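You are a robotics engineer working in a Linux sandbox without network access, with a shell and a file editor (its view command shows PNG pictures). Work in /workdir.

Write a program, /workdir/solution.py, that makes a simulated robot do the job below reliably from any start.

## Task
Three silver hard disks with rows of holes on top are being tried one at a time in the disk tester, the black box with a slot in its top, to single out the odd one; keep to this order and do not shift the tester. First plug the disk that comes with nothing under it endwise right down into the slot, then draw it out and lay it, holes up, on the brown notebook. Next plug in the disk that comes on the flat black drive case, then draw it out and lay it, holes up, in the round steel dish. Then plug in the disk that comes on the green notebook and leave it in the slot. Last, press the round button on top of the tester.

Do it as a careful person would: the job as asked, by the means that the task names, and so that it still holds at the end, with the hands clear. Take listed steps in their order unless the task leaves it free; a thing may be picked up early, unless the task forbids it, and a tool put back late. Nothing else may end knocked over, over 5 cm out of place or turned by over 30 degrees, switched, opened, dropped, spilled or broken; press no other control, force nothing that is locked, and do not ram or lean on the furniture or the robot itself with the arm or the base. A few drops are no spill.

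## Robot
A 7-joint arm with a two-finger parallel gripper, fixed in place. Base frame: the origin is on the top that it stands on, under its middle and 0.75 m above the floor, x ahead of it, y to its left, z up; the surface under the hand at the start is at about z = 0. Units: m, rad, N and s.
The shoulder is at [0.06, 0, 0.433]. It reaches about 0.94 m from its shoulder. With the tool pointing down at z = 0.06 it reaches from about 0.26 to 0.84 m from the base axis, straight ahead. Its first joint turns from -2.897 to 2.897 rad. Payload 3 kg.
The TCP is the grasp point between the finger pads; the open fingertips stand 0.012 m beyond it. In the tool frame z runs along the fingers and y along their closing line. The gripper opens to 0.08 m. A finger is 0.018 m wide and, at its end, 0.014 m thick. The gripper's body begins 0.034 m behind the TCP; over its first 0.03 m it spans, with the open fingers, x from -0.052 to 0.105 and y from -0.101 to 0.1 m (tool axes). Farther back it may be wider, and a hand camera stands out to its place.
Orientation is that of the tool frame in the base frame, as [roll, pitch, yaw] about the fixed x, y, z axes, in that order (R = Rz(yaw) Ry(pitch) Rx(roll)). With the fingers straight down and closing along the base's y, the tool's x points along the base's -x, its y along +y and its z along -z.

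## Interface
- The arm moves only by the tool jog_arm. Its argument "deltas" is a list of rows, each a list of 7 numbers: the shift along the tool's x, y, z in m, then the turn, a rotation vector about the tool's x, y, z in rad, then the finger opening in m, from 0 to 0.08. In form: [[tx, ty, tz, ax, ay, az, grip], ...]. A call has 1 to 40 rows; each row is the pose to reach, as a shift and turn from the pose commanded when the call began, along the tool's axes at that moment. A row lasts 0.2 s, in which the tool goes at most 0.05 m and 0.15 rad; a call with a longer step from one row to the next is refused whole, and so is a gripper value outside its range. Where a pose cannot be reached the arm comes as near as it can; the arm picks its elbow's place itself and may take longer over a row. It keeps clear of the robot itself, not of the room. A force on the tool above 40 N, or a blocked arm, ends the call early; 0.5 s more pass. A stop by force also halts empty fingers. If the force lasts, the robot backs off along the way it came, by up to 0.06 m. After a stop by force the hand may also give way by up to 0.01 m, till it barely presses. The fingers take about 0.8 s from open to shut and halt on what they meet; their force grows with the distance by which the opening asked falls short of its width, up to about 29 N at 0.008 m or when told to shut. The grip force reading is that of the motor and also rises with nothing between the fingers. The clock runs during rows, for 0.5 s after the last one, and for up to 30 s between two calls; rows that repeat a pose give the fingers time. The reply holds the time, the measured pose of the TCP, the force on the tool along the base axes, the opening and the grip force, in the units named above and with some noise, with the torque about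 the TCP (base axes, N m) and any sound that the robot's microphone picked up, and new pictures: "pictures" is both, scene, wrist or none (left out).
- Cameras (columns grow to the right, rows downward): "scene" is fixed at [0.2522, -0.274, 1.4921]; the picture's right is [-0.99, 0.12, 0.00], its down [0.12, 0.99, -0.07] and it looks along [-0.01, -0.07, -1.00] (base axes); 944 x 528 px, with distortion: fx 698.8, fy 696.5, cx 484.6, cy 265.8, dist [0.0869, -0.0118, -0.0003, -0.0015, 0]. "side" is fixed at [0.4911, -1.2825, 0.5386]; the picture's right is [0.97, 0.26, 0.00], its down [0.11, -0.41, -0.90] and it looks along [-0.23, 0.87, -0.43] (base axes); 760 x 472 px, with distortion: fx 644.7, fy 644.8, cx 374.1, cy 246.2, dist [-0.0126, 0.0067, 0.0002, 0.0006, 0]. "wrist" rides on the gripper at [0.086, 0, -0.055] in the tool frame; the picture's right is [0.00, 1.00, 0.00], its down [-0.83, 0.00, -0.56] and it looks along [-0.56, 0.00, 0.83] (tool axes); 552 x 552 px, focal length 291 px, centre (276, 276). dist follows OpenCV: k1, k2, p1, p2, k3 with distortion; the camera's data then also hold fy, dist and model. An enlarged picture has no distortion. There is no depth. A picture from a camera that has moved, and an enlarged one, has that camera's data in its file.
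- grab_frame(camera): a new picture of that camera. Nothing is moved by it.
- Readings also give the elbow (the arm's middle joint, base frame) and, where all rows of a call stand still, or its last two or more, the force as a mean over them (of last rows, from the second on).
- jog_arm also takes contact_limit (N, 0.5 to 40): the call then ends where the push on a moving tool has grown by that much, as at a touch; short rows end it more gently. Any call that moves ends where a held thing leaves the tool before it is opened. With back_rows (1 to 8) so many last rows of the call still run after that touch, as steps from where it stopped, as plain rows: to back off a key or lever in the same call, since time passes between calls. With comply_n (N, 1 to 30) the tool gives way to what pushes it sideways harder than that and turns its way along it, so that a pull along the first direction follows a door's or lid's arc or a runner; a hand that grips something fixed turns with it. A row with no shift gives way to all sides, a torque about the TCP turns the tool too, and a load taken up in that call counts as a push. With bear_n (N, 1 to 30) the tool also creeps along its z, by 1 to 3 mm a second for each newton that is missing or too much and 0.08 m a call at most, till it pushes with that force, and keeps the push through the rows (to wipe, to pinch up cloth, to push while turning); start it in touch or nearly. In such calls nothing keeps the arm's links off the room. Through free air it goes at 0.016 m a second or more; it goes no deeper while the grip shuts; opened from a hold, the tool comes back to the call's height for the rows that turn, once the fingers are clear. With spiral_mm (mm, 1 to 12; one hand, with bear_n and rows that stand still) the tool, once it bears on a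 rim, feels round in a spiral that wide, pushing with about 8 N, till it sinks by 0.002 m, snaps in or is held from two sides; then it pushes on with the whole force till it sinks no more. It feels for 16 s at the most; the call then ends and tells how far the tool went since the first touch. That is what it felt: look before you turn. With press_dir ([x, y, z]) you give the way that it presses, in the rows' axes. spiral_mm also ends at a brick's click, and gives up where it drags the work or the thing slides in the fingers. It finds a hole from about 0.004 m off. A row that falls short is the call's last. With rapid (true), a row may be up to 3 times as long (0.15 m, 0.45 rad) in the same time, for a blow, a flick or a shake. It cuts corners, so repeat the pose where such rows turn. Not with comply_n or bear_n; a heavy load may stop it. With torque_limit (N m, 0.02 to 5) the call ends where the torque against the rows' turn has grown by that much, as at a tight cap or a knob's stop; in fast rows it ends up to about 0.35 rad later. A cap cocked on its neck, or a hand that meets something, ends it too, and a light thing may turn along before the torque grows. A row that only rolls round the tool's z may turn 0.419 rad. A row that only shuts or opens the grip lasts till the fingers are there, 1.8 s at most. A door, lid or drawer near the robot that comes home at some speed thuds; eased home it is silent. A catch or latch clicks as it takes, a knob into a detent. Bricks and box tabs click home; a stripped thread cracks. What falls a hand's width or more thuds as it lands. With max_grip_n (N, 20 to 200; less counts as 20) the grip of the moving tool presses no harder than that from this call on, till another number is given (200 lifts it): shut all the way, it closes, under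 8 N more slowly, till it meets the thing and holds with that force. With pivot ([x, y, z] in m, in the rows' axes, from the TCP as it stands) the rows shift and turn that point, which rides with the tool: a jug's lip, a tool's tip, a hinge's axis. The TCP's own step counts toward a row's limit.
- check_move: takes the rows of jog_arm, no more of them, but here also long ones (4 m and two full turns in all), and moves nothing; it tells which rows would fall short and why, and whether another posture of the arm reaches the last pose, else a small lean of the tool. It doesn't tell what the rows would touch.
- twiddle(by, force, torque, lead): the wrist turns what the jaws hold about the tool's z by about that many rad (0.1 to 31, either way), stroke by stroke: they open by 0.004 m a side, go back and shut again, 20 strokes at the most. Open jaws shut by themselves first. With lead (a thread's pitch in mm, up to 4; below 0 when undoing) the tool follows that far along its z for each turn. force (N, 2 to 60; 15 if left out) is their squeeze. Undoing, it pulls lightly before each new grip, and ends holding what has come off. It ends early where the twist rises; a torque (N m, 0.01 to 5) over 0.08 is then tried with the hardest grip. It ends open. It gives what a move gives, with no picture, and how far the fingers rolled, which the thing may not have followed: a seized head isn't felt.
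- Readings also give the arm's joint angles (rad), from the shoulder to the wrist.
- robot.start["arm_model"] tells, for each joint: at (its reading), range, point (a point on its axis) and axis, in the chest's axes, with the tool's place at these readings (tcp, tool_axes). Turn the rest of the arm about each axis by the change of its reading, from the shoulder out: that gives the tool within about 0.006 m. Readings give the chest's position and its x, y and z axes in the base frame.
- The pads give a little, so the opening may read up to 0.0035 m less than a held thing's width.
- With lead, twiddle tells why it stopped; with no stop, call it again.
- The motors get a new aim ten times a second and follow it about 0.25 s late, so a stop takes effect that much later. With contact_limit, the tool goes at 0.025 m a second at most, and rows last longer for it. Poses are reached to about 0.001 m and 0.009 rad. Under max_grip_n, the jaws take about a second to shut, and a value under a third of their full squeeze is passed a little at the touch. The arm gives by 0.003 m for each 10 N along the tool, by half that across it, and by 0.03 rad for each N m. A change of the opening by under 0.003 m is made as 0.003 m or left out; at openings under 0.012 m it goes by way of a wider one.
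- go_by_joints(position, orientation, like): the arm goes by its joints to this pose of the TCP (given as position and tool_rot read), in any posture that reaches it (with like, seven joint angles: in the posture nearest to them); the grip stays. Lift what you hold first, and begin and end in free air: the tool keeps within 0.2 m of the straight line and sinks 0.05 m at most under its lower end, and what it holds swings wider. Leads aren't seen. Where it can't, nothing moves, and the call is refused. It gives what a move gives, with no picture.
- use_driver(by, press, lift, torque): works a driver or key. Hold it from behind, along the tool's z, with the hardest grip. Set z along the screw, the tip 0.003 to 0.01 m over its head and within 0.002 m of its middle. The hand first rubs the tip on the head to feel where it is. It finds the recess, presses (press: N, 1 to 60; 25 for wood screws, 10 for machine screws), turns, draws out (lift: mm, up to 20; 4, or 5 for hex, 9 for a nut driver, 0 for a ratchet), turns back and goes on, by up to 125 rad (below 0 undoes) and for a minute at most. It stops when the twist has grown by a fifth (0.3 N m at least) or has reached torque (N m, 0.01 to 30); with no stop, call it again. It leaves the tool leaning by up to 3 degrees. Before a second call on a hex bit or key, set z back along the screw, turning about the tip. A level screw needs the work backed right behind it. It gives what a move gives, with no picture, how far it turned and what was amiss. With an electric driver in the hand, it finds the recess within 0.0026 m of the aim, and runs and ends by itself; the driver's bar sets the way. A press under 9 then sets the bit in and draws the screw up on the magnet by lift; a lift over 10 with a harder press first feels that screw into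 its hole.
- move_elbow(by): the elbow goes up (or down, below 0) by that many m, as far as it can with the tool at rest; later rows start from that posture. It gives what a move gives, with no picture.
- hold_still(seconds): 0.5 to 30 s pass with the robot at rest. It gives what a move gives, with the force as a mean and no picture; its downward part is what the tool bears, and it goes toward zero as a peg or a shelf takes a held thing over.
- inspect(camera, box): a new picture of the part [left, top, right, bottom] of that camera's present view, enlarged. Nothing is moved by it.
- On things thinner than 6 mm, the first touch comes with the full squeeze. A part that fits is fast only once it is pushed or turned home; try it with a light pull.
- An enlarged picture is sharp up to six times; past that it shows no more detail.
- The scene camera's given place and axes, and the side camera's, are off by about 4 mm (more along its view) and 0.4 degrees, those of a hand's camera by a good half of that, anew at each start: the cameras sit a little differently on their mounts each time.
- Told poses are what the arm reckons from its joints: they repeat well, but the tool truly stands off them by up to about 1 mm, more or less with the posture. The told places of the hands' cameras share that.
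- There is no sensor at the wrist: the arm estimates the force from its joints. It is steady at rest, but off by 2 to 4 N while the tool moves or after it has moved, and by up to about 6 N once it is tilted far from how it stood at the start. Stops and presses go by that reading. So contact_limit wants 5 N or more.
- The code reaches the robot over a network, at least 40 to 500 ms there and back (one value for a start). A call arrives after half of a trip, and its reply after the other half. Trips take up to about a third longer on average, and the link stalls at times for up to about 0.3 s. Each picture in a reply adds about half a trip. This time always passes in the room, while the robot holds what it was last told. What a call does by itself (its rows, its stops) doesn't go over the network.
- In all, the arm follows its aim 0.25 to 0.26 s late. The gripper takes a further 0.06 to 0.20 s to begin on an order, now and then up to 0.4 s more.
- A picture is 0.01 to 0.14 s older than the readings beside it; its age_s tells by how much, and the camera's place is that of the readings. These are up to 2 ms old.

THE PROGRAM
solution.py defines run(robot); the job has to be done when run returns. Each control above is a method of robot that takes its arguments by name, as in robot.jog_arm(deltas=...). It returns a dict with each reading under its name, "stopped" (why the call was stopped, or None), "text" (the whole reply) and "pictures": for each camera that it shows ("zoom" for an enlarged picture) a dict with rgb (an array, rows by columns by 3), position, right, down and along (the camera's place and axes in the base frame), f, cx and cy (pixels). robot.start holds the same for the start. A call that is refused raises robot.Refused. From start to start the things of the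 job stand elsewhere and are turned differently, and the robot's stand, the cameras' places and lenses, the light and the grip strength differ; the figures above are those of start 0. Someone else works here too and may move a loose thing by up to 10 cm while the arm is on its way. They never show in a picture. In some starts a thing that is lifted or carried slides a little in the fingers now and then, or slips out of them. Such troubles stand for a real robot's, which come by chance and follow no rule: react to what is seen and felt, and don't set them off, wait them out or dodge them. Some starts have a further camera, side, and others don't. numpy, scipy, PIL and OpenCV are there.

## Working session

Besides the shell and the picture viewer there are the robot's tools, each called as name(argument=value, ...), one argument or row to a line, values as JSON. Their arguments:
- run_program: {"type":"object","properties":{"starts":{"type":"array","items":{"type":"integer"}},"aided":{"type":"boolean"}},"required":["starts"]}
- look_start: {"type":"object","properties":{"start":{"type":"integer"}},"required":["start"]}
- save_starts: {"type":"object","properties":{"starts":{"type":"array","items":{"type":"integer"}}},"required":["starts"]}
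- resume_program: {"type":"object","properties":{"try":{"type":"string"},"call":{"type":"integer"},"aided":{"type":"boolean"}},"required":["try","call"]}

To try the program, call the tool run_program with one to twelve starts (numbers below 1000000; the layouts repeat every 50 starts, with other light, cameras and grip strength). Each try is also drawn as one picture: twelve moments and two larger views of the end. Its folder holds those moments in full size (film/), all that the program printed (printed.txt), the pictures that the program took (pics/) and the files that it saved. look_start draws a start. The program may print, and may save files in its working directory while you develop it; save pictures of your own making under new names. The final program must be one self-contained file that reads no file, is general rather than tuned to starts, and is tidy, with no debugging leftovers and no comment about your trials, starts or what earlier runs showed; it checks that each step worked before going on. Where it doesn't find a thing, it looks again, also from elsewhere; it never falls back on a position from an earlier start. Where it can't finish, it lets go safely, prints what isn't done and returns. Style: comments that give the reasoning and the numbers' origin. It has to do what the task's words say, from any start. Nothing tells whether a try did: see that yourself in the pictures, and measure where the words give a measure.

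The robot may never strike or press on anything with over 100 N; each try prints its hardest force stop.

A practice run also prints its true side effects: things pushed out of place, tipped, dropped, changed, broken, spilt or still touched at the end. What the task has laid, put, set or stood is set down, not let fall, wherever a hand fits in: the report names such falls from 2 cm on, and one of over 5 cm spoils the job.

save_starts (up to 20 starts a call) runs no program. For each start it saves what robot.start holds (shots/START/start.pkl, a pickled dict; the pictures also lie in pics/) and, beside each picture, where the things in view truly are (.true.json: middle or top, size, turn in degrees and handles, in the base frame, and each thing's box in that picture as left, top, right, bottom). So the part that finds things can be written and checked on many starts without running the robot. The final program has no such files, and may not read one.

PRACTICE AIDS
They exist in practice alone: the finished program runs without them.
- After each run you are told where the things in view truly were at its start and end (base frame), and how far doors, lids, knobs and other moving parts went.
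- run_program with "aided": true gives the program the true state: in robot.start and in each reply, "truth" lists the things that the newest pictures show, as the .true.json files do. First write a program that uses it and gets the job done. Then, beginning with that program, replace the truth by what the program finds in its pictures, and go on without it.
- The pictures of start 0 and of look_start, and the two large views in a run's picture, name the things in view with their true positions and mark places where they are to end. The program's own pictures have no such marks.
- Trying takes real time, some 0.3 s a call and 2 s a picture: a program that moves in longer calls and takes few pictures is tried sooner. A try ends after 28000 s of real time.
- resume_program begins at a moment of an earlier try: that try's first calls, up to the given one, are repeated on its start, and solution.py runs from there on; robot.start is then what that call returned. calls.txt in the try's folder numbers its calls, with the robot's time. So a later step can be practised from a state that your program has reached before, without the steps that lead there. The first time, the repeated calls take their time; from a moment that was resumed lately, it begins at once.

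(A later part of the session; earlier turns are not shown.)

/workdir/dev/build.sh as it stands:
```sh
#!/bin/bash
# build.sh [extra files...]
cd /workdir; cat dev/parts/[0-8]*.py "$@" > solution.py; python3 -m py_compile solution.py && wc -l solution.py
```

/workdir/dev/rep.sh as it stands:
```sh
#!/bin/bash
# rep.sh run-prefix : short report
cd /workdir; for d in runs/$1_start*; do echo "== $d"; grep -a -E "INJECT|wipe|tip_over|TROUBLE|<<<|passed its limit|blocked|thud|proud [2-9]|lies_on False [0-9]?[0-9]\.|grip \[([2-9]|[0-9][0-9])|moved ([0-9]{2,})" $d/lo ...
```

resume_program(
  try="025_start6",
  call=227,
  aided=true,
)

```text
start 6: the program ran to its end; ended at 396 s after 67 calls; force stops 0; side effects: none; picture: runs/027_start6/film.png
truly, at the start (base frame, m): spare disk middle [0.35, 0.045, 0.005], turned 90.0 degrees; disk tester bay top [0.45, 0.53, 0.02], turned 0.0 degrees; brown notebook middle [0.265, 0.232, 0.004], turned -62.0 degrees; spare disk middle [0.5, 0.045, 0.021], turned 90.0 degrees; steel parts dish middle [0.64, 0.375, 0.021], turned 171.0 degrees; spare disk middle [0.67, 0.045, 0.012], turned 90.0 degrees; test button middle [0.485, 0.498, 0.055], slid to -0.0 (shut 0.0, open 0.002); laptop battery middle [0.6, 0.22, 0.009], turned 5.0 degrees; external drive middle [0.5, 0.05, 0.008], turned 0.0 degrees; brown notebook cover middle [0.265, 0.232, 0.008], turned to -0.0 degrees (shut 0.0, open 180.0); green notebook cover middle [0.68, 0.03, 0.007], turned to -0.0 degrees (shut 0.0, open 180.0); green notebook middle [0.68, 0.03, 0.003], turned 0.0 degrees; disk tester middle [0.45, 0.52, 0.028], turned 0.0 degrees
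truly, at the end (base frame, m): spare disk middle [0.267, 0.234, 0.013], turned -151.0 degrees; disk tester bay top [0.45, 0.53, 0.02], turned 0.0 degrees; brown notebook middle [0.265, 0.233, 0.004], turned -62.0 degrees; spare disk middle [0.5, 0.045, 0.021], turned 90.0 degrees; steel parts dish middle [0.64, 0.375, 0.021], turned 171.0 degrees; spare disk middle [0.67, 0.045, 0.012], turned 90.0 degrees; test button middle [0.485, 0.498, 0.055], slid to -0.0 (shut 0.0, open 0.002); brown notebook cover middle [0.265, 0.233, 0.008], turned to -0.0 degrees (shut 0.0, open 180.0); small white plug middle [0.181, 0.434, 0.004], turned 154.0 degrees; black usb plug middle [0.138, 0.411, 0.004], turned -92.0 degrees; black power adapter middle [0.25, 0.517, 0.039], turned 0.0 degrees; usb charger middle [0.038, 0.304, 0.014], turned -146.0 degrees; power strip middle [0.25, 0.512, 0.021], turned 0.0 degrees; white usb plug middle [0.013, 0.342, 0.014], turned -146.0 degrees; black micro plug middle [0.164, 0.504, 0.004], turned -92.0 degrees; external drive middle [0.5, 0.05, 0.008], turned 0.0 degrees
truly, parts that move: test button slides from 0 (shut) to 2 (open) mm: -0 at the start, -0 to -0 on the way, -0 at the end; brown notebook cover turns from 0 (shut) to 180 (open) degrees: -0 at the start, -0 to -0 on the way, -0 at the end; green notebook cover turns from 0 (shut) to 180 (open) degrees: -0 at the start, -0 to -0 on the way, -0 at the end; speaker volume knob turns from 0 (shut) to 270 (open) degrees: 0 at the start, 0 to 0 on the way, 0 at the end; power strip switch turns from -12 (shut) to 12 (open) degrees: -12 at the start, -12 to -12 on the way, -12 at the end
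```

resume_program(
  try="025_start6",
  call=85,
  aided=true,
)

```text
start 6: the program ran to its end; ended at 197 s after 64 calls; force stops 0; side effects: none; picture: runs/028_start6/film.png
truly, at the start (base frame, m): spare disk middle [0.35, 0.045, 0.005], turned 90.0 degrees; disk tester bay top [0.45, 0.53, 0.02], turned 0.0 degrees; brown notebook middle [0.265, 0.232, 0.004], turned -62.0 degrees; spare disk middle [0.5, 0.045, 0.021], turned 90.0 degrees; steel parts dish middle [0.64, 0.375, 0.021], turned 171.0 degrees; spare disk middle [0.67, 0.045, 0.012], turned 90.0 degrees; test button middle [0.485, 0.498, 0.055], slid to -0.0 (shut 0.0, open 0.002); laptop battery middle [0.6, 0.22, 0.009], turned 5.0 degrees; external drive middle [0.5, 0.05, 0.008], turned 0.0 degrees; brown notebook cover middle [0.265, 0.232, 0.008], turned to -0.0 degrees (shut 0.0, open 180.0); green notebook cover middle [0.68, 0.03, 0.007], turned to -0.0 degrees (shut 0.0, open 180.0); green notebook middle [0.68, 0.03, 0.003], turned 0.0 degrees; disk tester middle [0.45, 0.52, 0.028], turned 0.0 degrees
truly, at the end (base frame, m): spare disk middle [0.268, 0.233, 0.013], turned -151.0 degrees; disk tester bay top [0.45, 0.53, 0.02], turned 0.0 degrees; brown notebook middle [0.265, 0.232, 0.004], turned -62.0 degrees; spare disk middle [0.5, 0.045, 0.021], turned 90.0 degrees; steel parts dish middle [0.64, 0.375, 0.021], turned 171.0 degrees; spare disk middle [0.67, 0.045, 0.012], turned 90.0 degrees; test button middle [0.485, 0.498, 0.055], slid to -0.0 (shut 0.0, open 0.002); brown notebook cover middle [0.265, 0.232, 0.008], turned to -0.0 degrees (shut 0.0, open 180.0); small white plug middle [0.181, 0.434, 0.004], turned 154.0 degrees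; black usb plug middle [0.138, 0.411, 0.004], turned -92.0 degrees; black power adapter middle [0.25, 0.517, 0.039], turned 0.0 degrees; usb charger middle [0.038, 0.304, 0.014], turned -146.0 degrees; power strip middle [0.25, 0.512, 0.021], turned 0.0 degrees; external drive middle [0.5, 0.05, 0.008], turned 0.0 degrees; white usb plug middle [0.013, 0.342, 0.014], turned -146.0 degrees; black micro plug middle [0.164, 0.504, 0.004], turned -92.0 degrees
truly, parts that move: test button slides from 0 (shut) to 2 (open) mm: -0 at the start, -0 to -0 on the way, -0 at the end; brown notebook cover turns from 0 (shut) to 180 (open) degrees: -0 at the start, -0 to -0 on the way, -0 at the end; green notebook cover turns from 0 (shut) to 180 (open) degrees: -0 at the start, -0 to -0 on the way, -0 at the end; speaker volume knob turns from 0 (shut) to 270 (open) degrees: 0 at the start, 0 to 0 on the way, 0 at the end; power strip switch turns from -12 (shut) to 12 (open) degrees: -12 at the start, -12 to -12 on the way, -12 at the end
```

```bash
cd /workdir; for r in 027 028; do head -22 runs/${r}_start6/log.txt | cut -c1-165; tail -3 runs/${r}_start6/log.txt | cut -c1-150; done; python3 dev/mkresume.py 025_start9 END get
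```

```text
[  0     0]  recover
[  3   296]   search the first disk wrist pic 1 [0.42, 0.44, 0.4, 0.4, 0.39, 0.41, 0.33, 0.37, 0.47, 0.34, 0.37, 0.43, 0.42, 0.39] -> []
[  3   296]   TROUBLE in sight : the first disk is not where it was pic 1 scores []
[  3   296]   find the first disk
[  7   306]    travel [-24.8 -74.1 166.3] q [ 0.9  0.5  0.   2.1 -1.5  0.5 -0.9] gap 32 
[  8   306]    search the first disk wrist pic 2 [0.42, 0.41, 0.41, 0.42, 0.51, 0.34, 0.31, 0.32, 0.33, 0.39, 0.29, 0.42, 0.41, 0.39] -> []
[ 11   314]    travel [   1.2 -165.4  179.2] q [ 0.7  0.4  0.   2.3  0.3  0.3 -1.1] gap 134 
[ 12   314]    search the first disk wrist pic 3 [0.81, 0.79] -> [(0.87, [452.0, 455.0, 53.0], 'err [ 0.7 -1.1  1.5] tilt 89.3/90')]
[ 12   314]  lay the first disk the brown notebook
[ 12   314]   lies_on False 294.3 z 34.6 lean 90.0
[ 12   314]   pick the first disk
[ 12   314]    grip [1]
[ 15   322]    travel [  1.5 -82.6 152. ] q [ 1.   0.6 -0.1  2.1  1.4  0.4  1.2] gap 49 
[ 16   322]    search the first disk wrist pic 4 [0.67, 0.41, 0.42, 0.42, 0.32, 0.32, 0.42, 0.34, 0.32, 0.37, 0.37, 0.68, 0.43, 0.42] -> []
[ 16   322]    sight the first disk pic 4  moved 2.5 at [  1.6 -73.7  51. ] err [ 0.7  0.3 -0. ] tilt 90.0/90
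[ 18   325]    sight the first disk pic 5 0.75 moved 1.0 at [  1.7 -74.4  51. ] err [ 0.7 -0.4 -0. ] tilt 90.0/90
[ 20   329]    lower False left -0.1 F -0.5
[ 21   329]    sight the first disk pic 6 0.88 moved 0.7 at [  1.6 -74.2  51. ] err [ 0.6 -0.2 -0. ] tilt 90.0/90
[ 24   332]    look pic 7 0.89 in hand [-0.7  0.6  1.7] [-0.2 -0.1  0.3] err [ 0.7 -0.1 -3.1] tilt 89.9/90
[ 24   332]   put_aside
[ 29   342]    travel [-102.2 -487.2  146.9] q [-1.2  0.5  1.1  2.7  2.5 -0.  -0.6] gap 92 carry Ymin -487 Xmax 78 zmax 188
[ 29   342]    set_down
[ 66   394]   sight the first disk pic 17 0.87 moved 0.6 at [-187.  -297.4   17.4] err [ 0.4  1.  -0.6] tilt 0.0/0
[ 66   394]   sight the brown notebook pic 17 0.92 moved 0.7 at [-184.7 -296.    -1.3] err [ 0.3  1.  -1.3]
[ 66   394]   lies_on True 2.7 z -0.6 lean 0.0
[  0     0]  recover
[  5   112]   travel [ 18.1 -89.8 179. ] q [ 0.8  0.5  0.   2.1  0.2  0.5 -1.2] gap 69 
[  6   112]   sight the first disk pic 1 0.72 moved 45.2 at [-3.5  7.6 75.8] err [-0.5  3.9  1.1] tilt 82.0/88
[  6   112]  lay the first disk the brown notebook
[  6   112]   lies_on False 358.6 z 57.8 lean 82.0
[  6   112]   pick the first disk
[  6   112]    grip [1]
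[ 11   122]    travel [ -7.9  -4.1 148.8] q [ 0.3  0.8  0.7  2.   0.8 -0.1  1.4] gap 13 
[ 12   122]    sight the first disk pic 2 0.75 moved 13.1 at [ 0.7  2.4 70. ] err [ 1.5  0.1 -4.4] tilt 85.8/86
[ 14   123]    sight the first disk pic 3 0.75 moved 2.3 at [ 0.6  2.3 71.7] err [ 1.4 -0.1 -2.7] tilt 85.4/85
[ 16   127]    lower False left 0.1 F -1.3
[ 17   127]    sight the first disk pic 4 0.85 moved 0.7 at [ 0.6  2.2 71.7] err [ 0.4 -0.2 -2.8] tilt 84.8/85
[ 20   131]    look pic 5 0.87 in hand [-0.5  0.   0.5] [ 0.5 -0.1  0.9] err [ 0.5 -0.1 -2.8] tilt 85.7/86
[ 20   131]   put_aside
[ 24   140]    travel [-100.  -488.   145.9] q [0.  0.1 0.  2.9 1.4 0.5 0.3] gap 109 carry Ymin -488 Xmax 74 zmax 159
[ 24   140]    set_down
[ 25   140]     look pic 6 0.84 in hand [-0.4  0.2  0.5] [ 0.4 -0.   0.6] err [ 0.3 -0.1 -2.7] tilt 90.0/90
[ 27   145]     lower True left 5.2 F -2.3
[ 28   145]     look pic 7 0.79 in hand [-1.2  0.3  0.7] [0.4 0.1 0.7] err [ 0.3 -0.6 -3.4] tilt 89.8/90
[ 29   147]   pick the first disk
[ 29   147]    grip [0]
[ 36   160]    travel [ -99.4 -474.4  147.2] q [ 0.5  0.3  0.1  2.6 -0.9  1.  -3.3] gap 91 
[ 63   195]   sight the first disk pic 15 0.88 moved 0.8 at [-185.8 -298.    17. ] err [ 0.6  1.4 -1. ] tilt 0.0/0
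[ 63   195]   sight the brown notebook pic 15 0.90 moved 1.0 at [-184.5 -296.8   -1.2] err [ 0.5  1.2 -1.2]
[ 63   195]   lies_on True 1.7 z -1.0 lean 0.0
CompletedProcess(args=['/workdir/dev/build.sh', 'dev/hook.py', '/tmp/res.py'], returncode=0, stdout='1651 solution.py\n', stderr='')
```

resume_program(
  try="025_start9",
  call=388,
  aided=true,
)

```text
start 9: the program ran to its end; ended at 960 s after 164 calls; force stops 0; side effects: spare disk was dropped, not set down; picture: runs/029_start9/film.png
truly, at the start (base frame, m): spare disk middle [0.209, -0.216, 0.005], turned 45.0 degrees; disk tester bay top [0.622, 0.057, 0.02], turned -45.0 degrees; brown notebook middle [0.296, -0.03, 0.004], turned -76.0 degrees; spare disk middle [0.315, -0.322, 0.021], turned 45.0 degrees; steel parts dish middle [0.586, -0.133, 0.021], turned 144.0 degrees; spare disk middle [0.435, -0.442, 0.012], turned 45.0 degrees; test button middle [0.624, 0.009, 0.055], slid to -0.0 (shut 0.0, open 0.002); speaker volume knob middle [0.377, 0.307, 0.222], turned to 0.0 degrees (shut 0.0, open 270.0); usb stick middle [0.516, 0.29, 0.328], turned 15.0 degrees; black power adapter middle [0.472, 0.189, 0.039], turned -45.0 degrees; pliers middle [0.486, 0.39, 0.331], turned 35.0 degrees; small white plug middle [0.364, 0.18, 0.004], turned 109.0 degrees; power strip middle [0.468, 0.185, 0.021], turned -45.0 degrees; black usb plug middle [0.317, 0.193, 0.004], turned -137.0 degrees; black micro plug middle [0.402, 0.241, 0.004], turned -137.0 degrees; power strip switch middle [0.533, 0.25, 0.045], turned to -12.0 degrees (shut -12.0, open 12.0)
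truly, at the end (base frame, m): spare disk middle [0.218, -0.151, 0.005], turned -103.0 degrees; disk tester bay top [0.622, 0.057, 0.02], turned -45.0 degrees; brown notebook middle [0.296, -0.03, 0.004], turned -76.0 degrees; spare disk middle [0.238, -0.273, 0.014], turned 99.0 degrees; steel parts dish middle [0.586, -0.133, 0.021], turned 144.0 degrees; spare disk middle [0.434, -0.444, 0.012], turned 46.0 degrees; test button middle [0.624, 0.01, 0.055], slid to -0.0 (shut 0.0, open 0.002); external drive middle [0.325, -0.325, 0.008], turned -40.0 degrees; brown notebook cover middle [0.296, -0.03, 0.008], turned to -0.0 degrees (shut 0.0, open 180.0); laptop battery middle [0.509, -0.268, 0.009], turned -40.0 degrees; green notebook cover middle [0.432, -0.46, 0.007], turned to -0.0 degrees (shut 0.0, open 180.0); green notebook middle [0.432, -0.459, 0.003], turned -45.0 degrees; usb charger middle [0.172, 0.188, 0.014], turned 169.0 degrees
truly, parts that move: test button slides from 0 (shut) to 2 (open) mm: -0 at the start, -0 to -0 on the way, -0 at the end; speaker volume knob turns from 0 (shut) to 270 (open) degrees: 0 at the start, 0 to 0 on the way, 0 at the end; power strip switch turns from -12 (shut) to 12 (open) degrees: -12 at the start, -12 to -12 on the way, -12 at the end; brown notebook cover turns from 0 (shut) to 180 (open) degrees: -0 at the start, -0 to -0 on the way, -0 at the end; green notebook cover turns from 0 (shut) to 180 (open) degrees: -0 at the start, -0 to -0 on the way, -0 at the end
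Trouble: the first disk is not borne where it should be.
Trouble: the first disk is not borne where it should be.
```

```bash
cd /workdir; head -32 runs/029_start9/log.txt | cut -c1-165; sed -n '/^\[37[0-9] /,/^\[389 /p' runs/025_start9/log.txt | cut -c1-150 | head; dev/build.sh dev/hook.py dev/stress.py
```

```text
[  0     0]  recover
[  3   689]   search the first disk wrist pic 1 [0.33, 0.88] -> [(0.96, [313.0, -302.0, 25.0], 'err [ 0.   0.2 -1.2] tilt 179.3/180')]
[  3   689]   sight the first disk pic 1  moved 222.1 at [  35.3 -472.1   24.7] err [ 0.   0.1 -1.3] tilt 180.0/180
[  3   689]  pick the first disk
[  3   689]   grip [2]
[  8   701]   travel [  60.9 -476.5  110.6] q [-0.9  0.6  0.   2.1  0.   1.   0. ] gap 113 
[  9   701]   sight the first disk pic 2 0.82 moved 3.2 at [  35.6 -471.2   25. ] err [ 1.   0.4 -1.2] tilt 177.6/180
[ 11   703]   sight the first disk pic 3 0.85 moved 2.7 at [  36.  -471.4   24.5] err [ 1.   0.1 -1.5] tilt 180.0/180
[ 14   709]   lower False left 0.5 F 2.0
[ 15   709]   sight the first disk pic 4 0.86 moved 0.4 at [  35.6 -471.4   24.4] err [ 0.8  0.4 -1.6] tilt 180.0/180
[ 18   713]   look pic 5 0.92 in hand [0.  0.5 1. ] [-0.3  0.5  0.1] err [-0.1  0.  -1.3] tilt 179.5/180
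[ 18   713]  put_aside
[ 23   725]   travel [ -93.6 -494.8  142.2] q [-1.3  0.4 -0.   2.6  0.5  1.1 -3. ] gap 85 carry Ymin -495 Xmax 21 zmax 146
[ 23   725]   set_down
[ 24   725]    look pic 6 0.88 in hand [-0.9 -0.6  3. ] [-0.3 -1.9  0.3] err [1.3 2.4 0.5] tilt 87.7/86
[ 26   730]    lower True left 8.7 F -1.5
[ 27   730]    look pic 7 0.84 in hand [-0.4 -0.8  3.2] [-0.4 -2.5  0.2] err [1.2 2.  0.3] tilt 89.3/88
[ 28   732]  pick the first disk
[ 28   732]   grip [1]
[ 34   744]   travel [ -98.8 -487.3  150.2] q [-1.   0.1 -0.1  2.9  0.6  0.6  0.2] gap 92 
[ 35   744]   search the first disk wrist pic 8 [0.65, 0.71, 0.71, 0.53, 0.47, 0.43, 0.35, 0.31, 0.29, 0.29, 0.28, 0.71, 0.71, 0.53] -> [(0.78, [335.0, -305.0, 14.0]
[ 35   744]   sight the first disk pic 8  moved 283.9 at [  52.6 -458.8   14.3] err [24.4 15.7 -1.8] tilt 177.8/0 <<<
[ 35   744]   grip []
[ 35   744]   drag the first disk
[ 37   754]    travel [  52.8 -459.    86.7] q [-0.8  0.5 -0.   2.6  0.2  0.1  0.1] gap 103 
[ 39   757]    lower True left 9.7 F 2.7
[ 40   760]    wipe [ 0. 60.  0.] 7.9
[ 44   766]   search the first disk wrist pic 9 [0.43, 0.87] -> [(0.87, [320.0, -266.0, 27.0], 'err [0.8 0.5 0.6] tilt 0.4/0')]
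[ 44   766]   sight the first disk pic 9  moved 194.1 at [  15.  -441.7   26.6] err [0.7 0.5 0.6] tilt 0.0/0
[ 44   766]   grip [8]
[ 46   771]   travel [  15.3 -411.3  102. ] q [-0.1  0.5 -0.5  2.6  1.4  0.4  0.5] gap 112 
[ 47   771]   sight the first disk pic 10 0.93 moved 0.8 at [  14.8 -442.1   26.1] err [0.4 0.4 0.1] tilt 0.0/0
[371   658]     lower True left 8.8 F 2.1
[372   658]     look pic 106 0.95 in hand [ 0.3 -1.1 -0.5] [-0.   0.   0.1] err [-0.6  1.2  0.4] tilt 90.2/90
[373   660]   pick the first disk
[373   660]    grip [1]
[378   671]    travel [-101.7 -483.   152.4] q [-2.6  0.6  0.8  2.8 -2.5 -0.  -2.5] gap 26 
[379   671]    sight the first disk pic 107 0.72 moved 0.8 at [ -96. -478.   53.] err [-0.   0.6 -0. ] tilt 90.0/90
[381   673]    sight the first disk pic 108 0.77 moved 0.4 at [ -96.4 -477.8   53. ] err [-0.2  1.   0. ] tilt 90.0/90
[383   678]    lower False left -0.0 F 2.8
[384   678]    sight the first disk pic 109 0.83 moved 0.8 at [ -96.6 -478.6   53. ] err [-0.9  0.7 -0. ] tilt 90.0/90
[387   682]    look pic 110 0.87 in hand [ 0.  -0.8  1.5] [-0.1  0.1 -0.3] err [-0.3  0.4 -1.1] tilt 89.9/90
1663 solution.py
```

run_program(
  starts=[11,12,13,14],
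  aided=true,
)

```text
start 11: the program ran to its end; ended at 493 s after 275 calls; force stops 0; side effects: none; picture: runs/030_start11/film.png
truly, at the start (base frame, m): spare disk middle [0.279, -0.216, 0.005], turned 45.0 degrees; disk tester bay top [0.693, 0.057, 0.02], turned -45.0 degrees; brown notebook middle [0.398, 0.002, 0.004], turned 125.0 degrees; spare disk middle [0.385, -0.322, 0.021], turned 45.0 degrees; steel parts dish middle [0.759, -0.127, 0.021], turned 168.0 degrees; spare disk middle [0.506, -0.442, 0.012], turned 45.0 degrees; test button middle [0.695, 0.009, 0.055], slid to -0.0 (shut 0.0, open 0.002); speaker volume knob middle [0.448, 0.307, 0.222], turned to 0.0 degrees (shut 0.0, open 270.0); usb stick middle [0.587, 0.29, 0.328], turned 15.0 degrees; pliers middle [0.557, 0.39, 0.331], turned 35.0 degrees; black power adapter middle [0.542, 0.189, 0.039], turned -45.0 degrees; speaker middle [0.481, 0.442, 0.135], turned -44.0 degrees; black micro plug middle [0.472, 0.241, 0.004], turned -137.0 degrees; small white plug middle [0.435, 0.18, 0.004], turned 109.0 degrees; black usb plug middle [0.388, 0.193, 0.004], turned -137.0 degrees; black usb cable middle [0.381, 0.271, 0.002]
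truly, at the end (base frame, m): spare disk middle [0.78, 0.162, 0.005], turned 65.0 degrees; disk tester bay top [0.693, 0.057, 0.02], turned -45.0 degrees; brown notebook middle [0.399, 0.002, 0.004], turned 126.0 degrees; spare disk middle [0.385, -0.321, 0.021], turned 45.0 degrees; steel parts dish middle [0.759, -0.127, 0.021], turned 168.0 degrees; spare disk middle [0.506, -0.442, 0.012], turned 45.0 degrees; test button middle [0.695, 0.009, 0.055], slid to -0.0 (shut 0.0, open 0.002); disk tester middle [0.686, 0.05, 0.028], turned -45.0 degrees; disk tester cord middle [0.619, 0.16, 0.031]; black power adapter middle [0.542, 0.189, 0.039], turned -45.0 degrees; power strip middle [0.539, 0.185, 0.021], turned -45.0 degrees; sponge middle [0.82, 0.127, 0.339]; brown notebook cover middle [0.399, 0.002, 0.008], turned to -0.0 degrees (shut 0.0, open 180.0); power strip switch middle [0.604, 0.25, 0.045], turned to -12.0 degrees (shut -12.0, open 12.0); paint brush middle [0.721, 0.226, 0.331], turned 41.0 degrees; laptop battery middle [0.58, -0.268, 0.009], turned -40.0 degrees
truly, parts that move: test button slides from 0 (shut) to 2 (open) mm: -0 at the start, -0 to -0 on the way, -0 at the end; speaker volume knob turns from 0 (shut) to 270 (open) degrees: 0 at the start, 0 to 0 on the way, 0 at the end; brown notebook cover turns from 0 (shut) to 180 (open) degrees: -0 at the start, -0 to -0 on the way, -0 at the end; green notebook cover turns from 0 (shut) to 180 (open) degrees: -0 at the start, -0 to -0 on the way, -0 at the end; power strip switch turns from -12 (shut) to 12 (open) degrees: -12 at the start, -12 to -12 on the way, -12 at the end
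Trouble: injected.
Trouble: injected.
Trouble: injected.
Trouble: injected.
Trouble: there is no room to reach the first disk.
Trouble: there is no room to reach the first disk.
Trouble: there is no room to reach the first disk.
Trouble: there is no room to reach the first disk.
Trouble: there is no room to reach the first disk.
Trouble: there is no room to reach the first disk.
Trouble: there is no room to reach the first disk.
Trouble: there is no room to reach the first disk.
FAILED at step 5

start 12: the program ran to its end; ended at 559 s after 307 calls; force stops 0; side effects: none; picture: runs/030_start12/film.png
truly, at the start (base frame, m): spare disk middle [0.35, 0.045, 0.005], turned 90.0 degrees; disk tester bay top [0.45, 0.53, 0.02], turned 0.0 degrees; brown notebook middle [0.315, 0.215, 0.004], turned -17.0 degrees; spare disk middle [0.5, 0.045, 0.021], turned 90.0 degrees; steel parts dish middle [0.679, 0.562, 0.021], turned -14.0 degrees; spare disk middle [0.67, 0.045, 0.012], turned 90.0 degrees; test button middle [0.485, 0.498, 0.055], slid to -0.0 (shut 0.0, open 0.002); laptop battery middle [0.6, 0.22, 0.009], turned 5.0 degrees; brown notebook cover middle [0.315, 0.215, 0.008], turned to -0.0 degrees (shut 0.0, open 180.0); disk tester middle [0.45, 0.52, 0.028], turned 0.0 degrees; sponge middle [0.49, 0.67, 0.339]; paint brush middle [0.35, 0.67, 0.331], turned 86.0 degrees; disk tester cord middle [0.325, 0.551, 0.031]; black power adapter middle [0.25, 0.517, 0.039], turned 0.0 degrees; external drive middle [0.5, 0.05, 0.008], turned 0.0 degrees; usb stick middle [0.21, 0.62, 0.328], turned 60.0 degrees
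truly, at the end (base frame, m): spare disk middle [0.434, 0.659, 0.005], turned 116.0 degrees; disk tester bay top [0.45, 0.53, 0.02], turned 0.0 degrees; brown notebook middle [0.315, 0.214, 0.004], turned -17.0 degrees; spare disk middle [0.474, 0.046, 0.021], turned 91.0 degrees; steel parts dish middle [0.679, 0.562, 0.021], turned -14.0 degrees; spare disk middle [0.67, 0.045, 0.012], turned 90.0 degrees; test button middle [0.485, 0.498, 0.055], slid to -0.0 (shut 0.0, open 0.002); disk tester middle [0.45, 0.52, 0.028], turned 0.0 degrees; disk tester cord middle [0.325, 0.551, 0.031]; black power adapter middle [0.25, 0.517, 0.039], turned 0.0 degrees; power strip middle [0.25, 0.512, 0.021], turned 0.0 degrees; sponge middle [0.49, 0.67, 0.339]; power strip switch middle [0.25, 0.604, 0.045], turned to -12.0 degrees (shut -12.0, open 12.0); paint brush middle [0.35, 0.67, 0.331], turned 86.0 degrees; laptop battery middle [0.6, 0.22, 0.009], turned 5.0 degrees; brown notebook cover middle [0.316, 0.214, 0.008], turned to -0.0 degrees (shut 0.0, open 180.0)
truly, parts that move: test button slides from 0 (shut) to 2 (open) mm: -0 at the start, -0 to 0.3 on the way, -0 at the end; brown notebook cover turns from 0 (shut) to 180 (open) degrees: -0 at the start, -0 to -0 on the way, -0 at the end; speaker volume knob turns from 0 (shut) to 270 (open) degrees: 0 at the start, 0 to 0 on the way, 0 at the end; green notebook cover turns from 0 (shut) to 180 (open) degrees: -0 at the start, -0 to -0 on the way, -0 at the end; power strip switch turns from -12 (shut) to 12 (open) degrees: -12 at the start, -12 to -12 on the way, -12 at the end
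Trouble: injected.
Trouble: injected.
Trouble: injected.
Trouble: the first disk is not where it was.
Trouble: injected.
Trouble: injected.
Trouble: there is no room to reach the first disk.
Trouble: there is no room to reach the first disk.
Trouble: there is no room to reach the first disk.
Trouble: there is no room to reach the first disk.
Trouble: there is no room to reach the first disk.
Trouble: there is no room to reach the first disk.
FAILED at step 3

start 13: the program ran to its end; ended at 585 s after 315 calls; force stops 0; side effects: none; picture: runs/030_start13/film.png
truly, at the start (base frame, m): spare disk middle [0.35, 0.045, 0.005], turned 90.0 degrees; disk tester bay top [0.45, 0.53, 0.02], turned 0.0 degrees; brown notebook middle [0.211, 0.132, 0.004], turned 116.0 degrees; spare disk middle [0.5, 0.045, 0.021], turned 90.0 degrees; steel parts dish middle [0.644, 0.497, 0.021], turned 172.0 degrees; spare disk middle [0.67, 0.045, 0.012], turned 90.0 degrees; test button middle [0.485, 0.498, 0.055], slid to -0.0 (shut 0.0, open 0.002); usb stick middle [0.21, 0.62, 0.328], turned 60.0 degrees; black power adapter middle [0.25, 0.517, 0.039], turned 0.0 degrees; speaker volume knob middle [0.1, 0.534, 0.222], turned to 0.0 degrees (shut 0.0, open 270.0); paint brush middle [0.35, 0.67, 0.331], turned 86.0 degrees; disk tester cord middle [0.325, 0.551, 0.031]; power strip middle [0.25, 0.512, 0.021], turned 0.0 degrees; disk tester middle [0.45, 0.52, 0.028], turned 0.0 degrees; usb stick middle [0.25, 0.7, 0.328], turned 100.0 degrees; sponge middle [0.49, 0.67, 0.339]
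truly, at the end (base frame, m): spare disk middle [0.45, 0.527, 0.081], turned 113.0 degrees; disk tester bay top [0.45, 0.53, 0.02], turned 0.0 degrees; brown notebook middle [0.211, 0.132, 0.004], turned 116.0 degrees; spare disk middle [0.5, 0.045, 0.021], turned 90.0 degrees; steel parts dish middle [0.644, 0.497, 0.021], turned 172.0 degrees; spare disk middle [0.67, 0.045, 0.012], turned 90.0 degrees; test button middle [0.485, 0.498, 0.055], slid to -0.0 (shut 0.0, open 0.002); green notebook cover middle [0.68, 0.03, 0.007], turned to -0.0 degrees (shut 0.0, open 180.0); green notebook middle [0.68, 0.03, 0.003], turned 0.0 degrees; external drive middle [0.5, 0.05, 0.008], turned 0.0 degrees; laptop battery middle [0.6, 0.22, 0.009], turned 5.0 degrees
truly, parts that move: test button slides from 0 (shut) to 2 (open) mm: -0 at the start, -0 to -0 on the way, -0 at the end; speaker volume knob turns from 0 (shut) to 270 (open) degrees: 0 at the start, 0 to 0 on the way, 0 at the end; brown notebook cover turns from 0 (shut) to 180 (open) degrees: -0 at the start, -0 to -0 on the way, -0 at the end; green notebook cover turns from 0 (shut) to 180 (open) degrees: -0 at the start, -0 to -0 on the way, -0 at the end; power strip switch turns from -12 (shut) to 12 (open) degrees: -12 at the start, -12 to -12 on the way, -12 at the end
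Trouble: injected.
Trouble: injected.
Trouble: injected.
Trouble: the fingertips met nothing.
Trouble: the fingertips met nothing.
Trouble: the fingertips met nothing.
Trouble: the fingertips met nothing.
Trouble: the fingertips met nothing.
Trouble: the fingertips met nothing.
Trouble: the fingertips met nothing.
FAILED at step 3

start 14: the program ran to its end; ended at 1033 s after 504 calls; force stops 8, the hardest at 71 N; side effects: spare disk was dropped, not set down; spare disk was let fall 11 cm into its place; picture: runs/030_start14/film.png
truly, at the start (base frame, m): spare disk middle [0.244, -0.18, 0.005], turned 45.0 degrees; disk tester bay top [0.658, 0.092, 0.02], turned -45.0 degrees; brown notebook middle [0.338, -0.021, 0.004], turned -150.0 degrees; spare disk middle [0.35, -0.286, 0.021], turned 45.0 degrees; steel parts dish middle [0.771, -0.052, 0.021], turned 135.0 degrees; spare disk middle [0.47, -0.406, 0.012], turned 45.0 degrees; test button middle [0.66, 0.045, 0.055], slid to -0.0 (shut 0.0, open 0.002); paint brush middle [0.686, 0.262, 0.331], turned 41.0 degrees; usb stick middle [0.551, 0.325, 0.328], turned 15.0 degrees; sponge middle [0.785, 0.163, 0.339]; black power adapter middle [0.507, 0.224, 0.039], turned -45.0 degrees; disk tester middle [0.651, 0.085, 0.028], turned -45.0 degrees; disk tester cord middle [0.584, 0.196, 0.031]; usb stick middle [0.636, 0.354, 0.328], turned 55.0 degrees; speaker volume knob middle [0.412, 0.342, 0.222], turned to 0.0 degrees (shut 0.0, open 270.0); power strip middle [0.503, 0.221, 0.021], turned -45.0 degrees
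truly, at the end (base frame, m): spare disk middle [0.245, -0.181, 0.056], turned -161.0 degrees; disk tester bay top [0.658, 0.092, 0.02], turned -45.0 degrees; brown notebook middle [0.338, -0.021, 0.004], turned -150.0 degrees; spare disk middle [0.295, -0.376, 0.014], turned 45.0 degrees; steel parts dish middle [0.771, -0.052, 0.021], turned 135.0 degrees; spare disk middle [0.47, -0.406, 0.012], turned 45.0 degrees; test button middle [0.66, 0.045, 0.055], slid to -0.0 (shut 0.0, open 0.002); external drive middle [0.35, -0.288, 0.008], turned -45.0 degrees; green notebook cover middle [0.467, -0.424, 0.007], turned to -0.0 degrees (shut 0.0, open 180.0); green notebook middle [0.467, -0.424, 0.003], turned -45.0 degrees; laptop battery middle [0.545, -0.232, 0.009], turned -40.0 degrees; brown notebook cover middle [0.338, -0.021, 0.008], turned to -0.0 degrees (shut 0.0, open 180.0)
truly, parts that move: test button slides from 0 (shut) to 2 (open) mm: -0 at the start, -0 to -0 on the way, -0 at the end; speaker volume knob turns from 0 (shut) to 270 (open) degrees: 0 at the start, 0 to 0 on the way, 0 at the end; brown notebook cover turns from 0 (shut) to 180 (open) degrees: -0 at the start, -0 to -0 on the way, -0 at the end; green notebook cover turns from 0 (shut) to 180 (open) degrees: -0 at the start, -0 to -0 on the way, -0 at the end; power strip switch turns from -12 (shut) to 12 (open) degrees: -12 at the start, -12 to -12 on the way, -12 at the end
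Trouble: the disk slipped out of the fingers.
Trouble: injected.
Trouble: the first disk is not where it was.
Trouble: injected.
Trouble: injected.
Trouble: the disk slipped out of the fingers.
Trouble: the first disk is not where it was.
Trouble: the arm was stopped on its way.
Trouble: the arm was stopped on its way.
Trouble: the arm was stopped on its way.
Trouble: the arm was stopped on its way.
Trouble: the arm was stopped on its way.
Trouble: the arm was stopped on its way.
Trouble: the arm was stopped on its way.
FAILED at step 5
```

```bash
cd /workdir; dev/rep.sh 030 135 17 | grep -a -v "no room to reach"; grep -a -n -B12 -m1 "stopped on its way" runs/030_start14/log.txt | cut -c1-190; grep -a ">>" runs/030_start14/log.txt | cut -c1-200 | tail -9
```

```text
== runs/030_start11
[ 30 40] sight the tester pic 16 0.88 moved 12.1 at [ 8.9 -7.3 0. ] err [-0.4 0.1 -2. ]
[ 68 97] INJECT at [ 26.6 -320.1 151.2] go_by_joints
[ 68 97] TROUBLE in travel : injected pic 26 scores []
[ 71 99] sight first pic 27 moved 216.8 at [ -37.1 -367.7 12.1] err [-0.5 0.8 0.1] tilt 0.0/0
[ 86 123] INJECT at [ 81.2 -462.6 187.7] go_by_joints
[ 86 123] TROUBLE in travel : injected pic 31 scores []
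[ 88 124] sight first pic 32 moved 277.8 at [ 117.4 -592.2 17.4] err [0. 1.7 1.4] tilt 6.7/7
[224 323] INJECT at [ 0.7 -81.8 157.3] go_by_joints
[224 323] TROUBLE in travel : injected pic 68 scores []
[227 325] TROUBLE in sight : first is not where it was pic 69 scores []
[261 391] INJECT at [ 0.3 -22.6 147.3] jog_arm
[261 391] TROUBLE in insert : injected pic 76 scores []
[267 401] sight first pic 77 moved 266.7 at [-15.1 138.7 12.8] err [-2. -0.8 0.8] tilt 0.0/0
== runs/030_start12
[ 21 19] sight first pic 16 0.92 moved 10.7 at [-108.6 -476.3 12. ] err [ 1. -1. 0.] tilt 0.0/0
[ 88 124] INJECT at [ -0.7 -41.2 151. ] jog_arm
[ 88 124] TROUBLE in insert : injected pic 32 scores []
[ 94 133] sight first pic 33 moved 210.9 at [ -2.4 -112.6 12. ] err [ 0.8 -1.1 0. ] tilt 0.0/0
[143 207] INJECT at [-174.7 -335.7 149.3] go_by_joints
[143 207] TROUBLE in travel : injected pic 43 scores []
[146 210] sight first pic 44 moved 176.1 at [-162.4 -361. 9.9] err [ 0.6 -0.5 -0.1] tilt 180.0/180
[146 210] grip [2]
[168 242] INJECT at [ -92.9 -475.3 116.1] jog_arm
[168 242] TROUBLE in set_down : injected pic 49 scores []
[171 245] TROUBLE in sight : first is not where it was pic 50 scores []
[184 274] search first wrist pic 53 [0.74, 0.74, 0.68, 0.68, 0.68, 0.68, 0.68, 0.68, 0.54, 0.51, 0.74, 0.74, 0.68] -> [(0.74, [495.0, 6
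[184 274] grip [2]
[187 281] TROUBLE in sight : first is not where it was pic 54 scores []
[190 287] TROUBLE in sight : first is not where it was pic 55 scores []
[205 328] search first wrist pic 60 [0.54, 0.52, 0.47, 0.54, 0.41, 0.45, 0.53, 0.41, 0.4, 0.37, 0.3, 0.72, 0.66, 0.52] -> [(0.72, [483.
[205 328] sight first pic 60 moved 277.9 at [ 33. -457.5 16.4] err [-11.3 26.9 -3. ] tilt 164.7/0 <<<
== runs/030_start13
[ 68 104] INJECT at [ 24.4 -326.8 152.5] go_by_joints
[ 68 104] TROUBLE in travel : injected pic 26 scores []
[ 71 106] sight first pic 27 moved 216.4 at [ -33. -378.3 13.3] err [1.2 0.2 1.3] tilt 0.0/0
[ 71 106] grip [8]
[ 86 132] INJECT at [ -78.2 -479.8 79.2] go_by_joints
[ 86 132] TROUBLE in travel : injected pic 31 scores []
[ 89 135] sight first pic 32 moved 67.5 at [ -97.7 -455.5 13.5] err [ 1.8 -1.6 1.5] tilt 0.0/0
[ 94 143] sight first pic 34 moved 66.4 at [-141.2 -505.2 12. ] err [ 1.1 -0.2 0. ] tilt 0.0/0
[ 94 143] grip [8]
[162 253] INJECT at [ 1.2 -1.6 106.5] jog_arm
[162 253] TROUBLE in bear : injected pic 52 scores []
[170 266] TROUBLE in sight : first is not where it was pic 53 scores []
[218 373] search first wrist pic 87 [0.73, 0.72, 0.71, 0.7, 0.69, 0.68, 0.62, 0.7, 0.69, 0.59, 0.67, 0.73, 0.73, 0.71] -> [(0.77, [446.
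[218 373] tip_over first
[228 406] TROUBLE in sight : first is not where it was pic 88 scores []
[273 483] search first wrist pic 119 [0.61, 0.65, 0.59, 0.52, 0.53, 0.62, 0.59, 0.54, 0.46, 0.44, 0.65, 0.61, 0.65, 0.59] -> [(0.72, [6
[277 497] TROUBLE in drag : the fingertips met nothing pic 119 scores []
== runs/030_start14
[ 35 60] sight the tester pic 17 0.84 moved 10.3 at [ 9. -2.8 -4. ] err [ 0.1 -0.9 -2. ]
[ 35 60] grip [12]
[ 71 132] TROUBLE in pick : the disk slipped out of the fingers pic 26 scores []
[ 74 137] sight first pic 27 moved 45.4 at [ -93.5 -481.4 13.8] err [ 1. -0.8 1.8] tilt 0.0/0
[ 90 166] INJECT at [ 24.2 -523. 168. ] go_by_joints
[ 90 166] TROUBLE in travel : injected pic 31 scores []
[ 93 169] sight first pic 32 moved 168.6 at [ -1.3 -592.9 21.6] err [ 1.4 -0.1 1.1] tilt 9.3/9
[120 219] search first wrist pic 39 [0.45, 0.45, 0.48, 0.63, 0.51, 0.58, 0.41, 0.64, 0.71, 0.36, 0.41, 0.48, 0.49, 0.6] -> [(0.78, [340
[120 219] sight first pic 39 moved 259.9 at [ 22.7 -472.7 62.5] err [-14.5 23.2 44.5] tilt 180.0/0 <<<
[120 219] grip [2]
[126 236] TROUBLE in sight : first is not where it was pic 40 scores []
[129 242] TROUBLE in sight : first is not where it was pic 41 scores []
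[170 334] TROUBLE in travel : there is no room for the arm pic 62 scores []
[229 476] INJECT at [ -0.2 -2.9 112.5] jog_arm
[229 476] TROUBLE in pick : injected pic 77 scores []
[237 490] sight first pic 78 0.79 moved 10.2 at [-1.3 10.5 78.4] err [1.2 1.6 1.2] tilt 87.8/94
[243 502] sight first pic 79 0.75 moved 11.4 at [-1.5 7.1 74.9] err [-0.2 -1. -1.7] tilt 94.4/94
301-[457   914]    travel [  56.6 -424.5  167.6] q [-0.4  0.4 -0.   2.4 -0.7  0.9 -0.4] gap 147 
302-[458   914]    search the first disk wrist pic 154 [0.6, 0.65, 0.65, 0.54, 0.55, 0.55, 0.52, 0.4, 0.53, 0.53, 0.52, 0.61, 0.66, 0.66] -> []
303-[460   922]    travel [ 105.1 -153.5  167.9] q [-0.1  0.5 -0.   2.2 -1.5  0.5 -0.9] gap 68 
304-[461   922]    search the first disk wrist pic 155 [0.58, 0.64, 0.38, 0.47, 0.44, 0.36, 0.46, 0.33, 0.32, 0.35, 0.35, 0.53, 0.39, 0.46] -> []
305-[463   930]    travel [-146.5 -224.3  168. ] q [ 0.3  0.2  0.   2.6 -0.6  0.9 -0.3] gap 49 
306-[464   930]    search the first disk wrist pic 156 [0.65, 0.54, 0.49, 0.46, 0.42, 0.37, 0.38, 0.38, 0.38, 0.45, 0.67, 0.66, 0.49] -> [(0.72, [366.0, -284.0, -2.0], 'err [ 19.4  -2.1 -19.
307-[464   930]  plug the first disk
308-[464   930]   pick the first disk
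309-[464   930]    grip []
310-[464   930]    drag the first disk
311-[467   944]     travel [  60.3 -470.6   71.2] q [-0.8  0.6  0.   2.6 -0.   0.  -0.2] gap 91 
312-[468   945]     >> jog_arm stopped in row 3: the force on the tool passed its limit at 40 N (the readings are from after the stop); the commanded pose is now the measured one []
313:[468   945]     TROUBLE in drag : the arm was stopped on its way pic 156 scores []
[295   598]   >> go_by_joints the held thing left the tool; the commanded pose is now the measured one ['heard: thud']
[468   945]     >> jog_arm stopped in row 3: the force on the tool passed its limit at 40 N (the readings are from after the stop); the commanded pose is now the measured one []
[474   959]     >> jog_arm stopped in row 3: the force on the tool passed its limit at 40 N (the readings are from after the stop); the commanded pose is now the measured one []
[479   973]     >> jog_arm stopped in row 3: the force on the tool passed its limit at 40 N (the readings are from after the stop); the commanded pose is now the measured one []
[486   988]     >> jog_arm stopped in row 2: the force on the tool passed its limit at 71 N (the readings are from after the stop); the commanded pose is now the measured one []
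[492  1003]     >> jog_arm stopped in row 3: the force on the tool passed its limit at 40 N (the readings are from after the stop); the commanded pose is now the measured one []
[493  1005]   >> jog_arm stopped in row 1: the force on the tool passed its limit at 40 N (the readings are from after the stop); the commanded pose is now the measured one []
[497  1016]     >> jog_arm stopped in row 3: the force on the tool passed its limit at 40 N (the readings are from after the stop); the commanded pose is now the measured one []
[502  1029]     >> jog_arm stopped in row 3: the force on the tool passed its limit at 40 N (the readings are from after the stop); the commanded pose is now the measured one []
```

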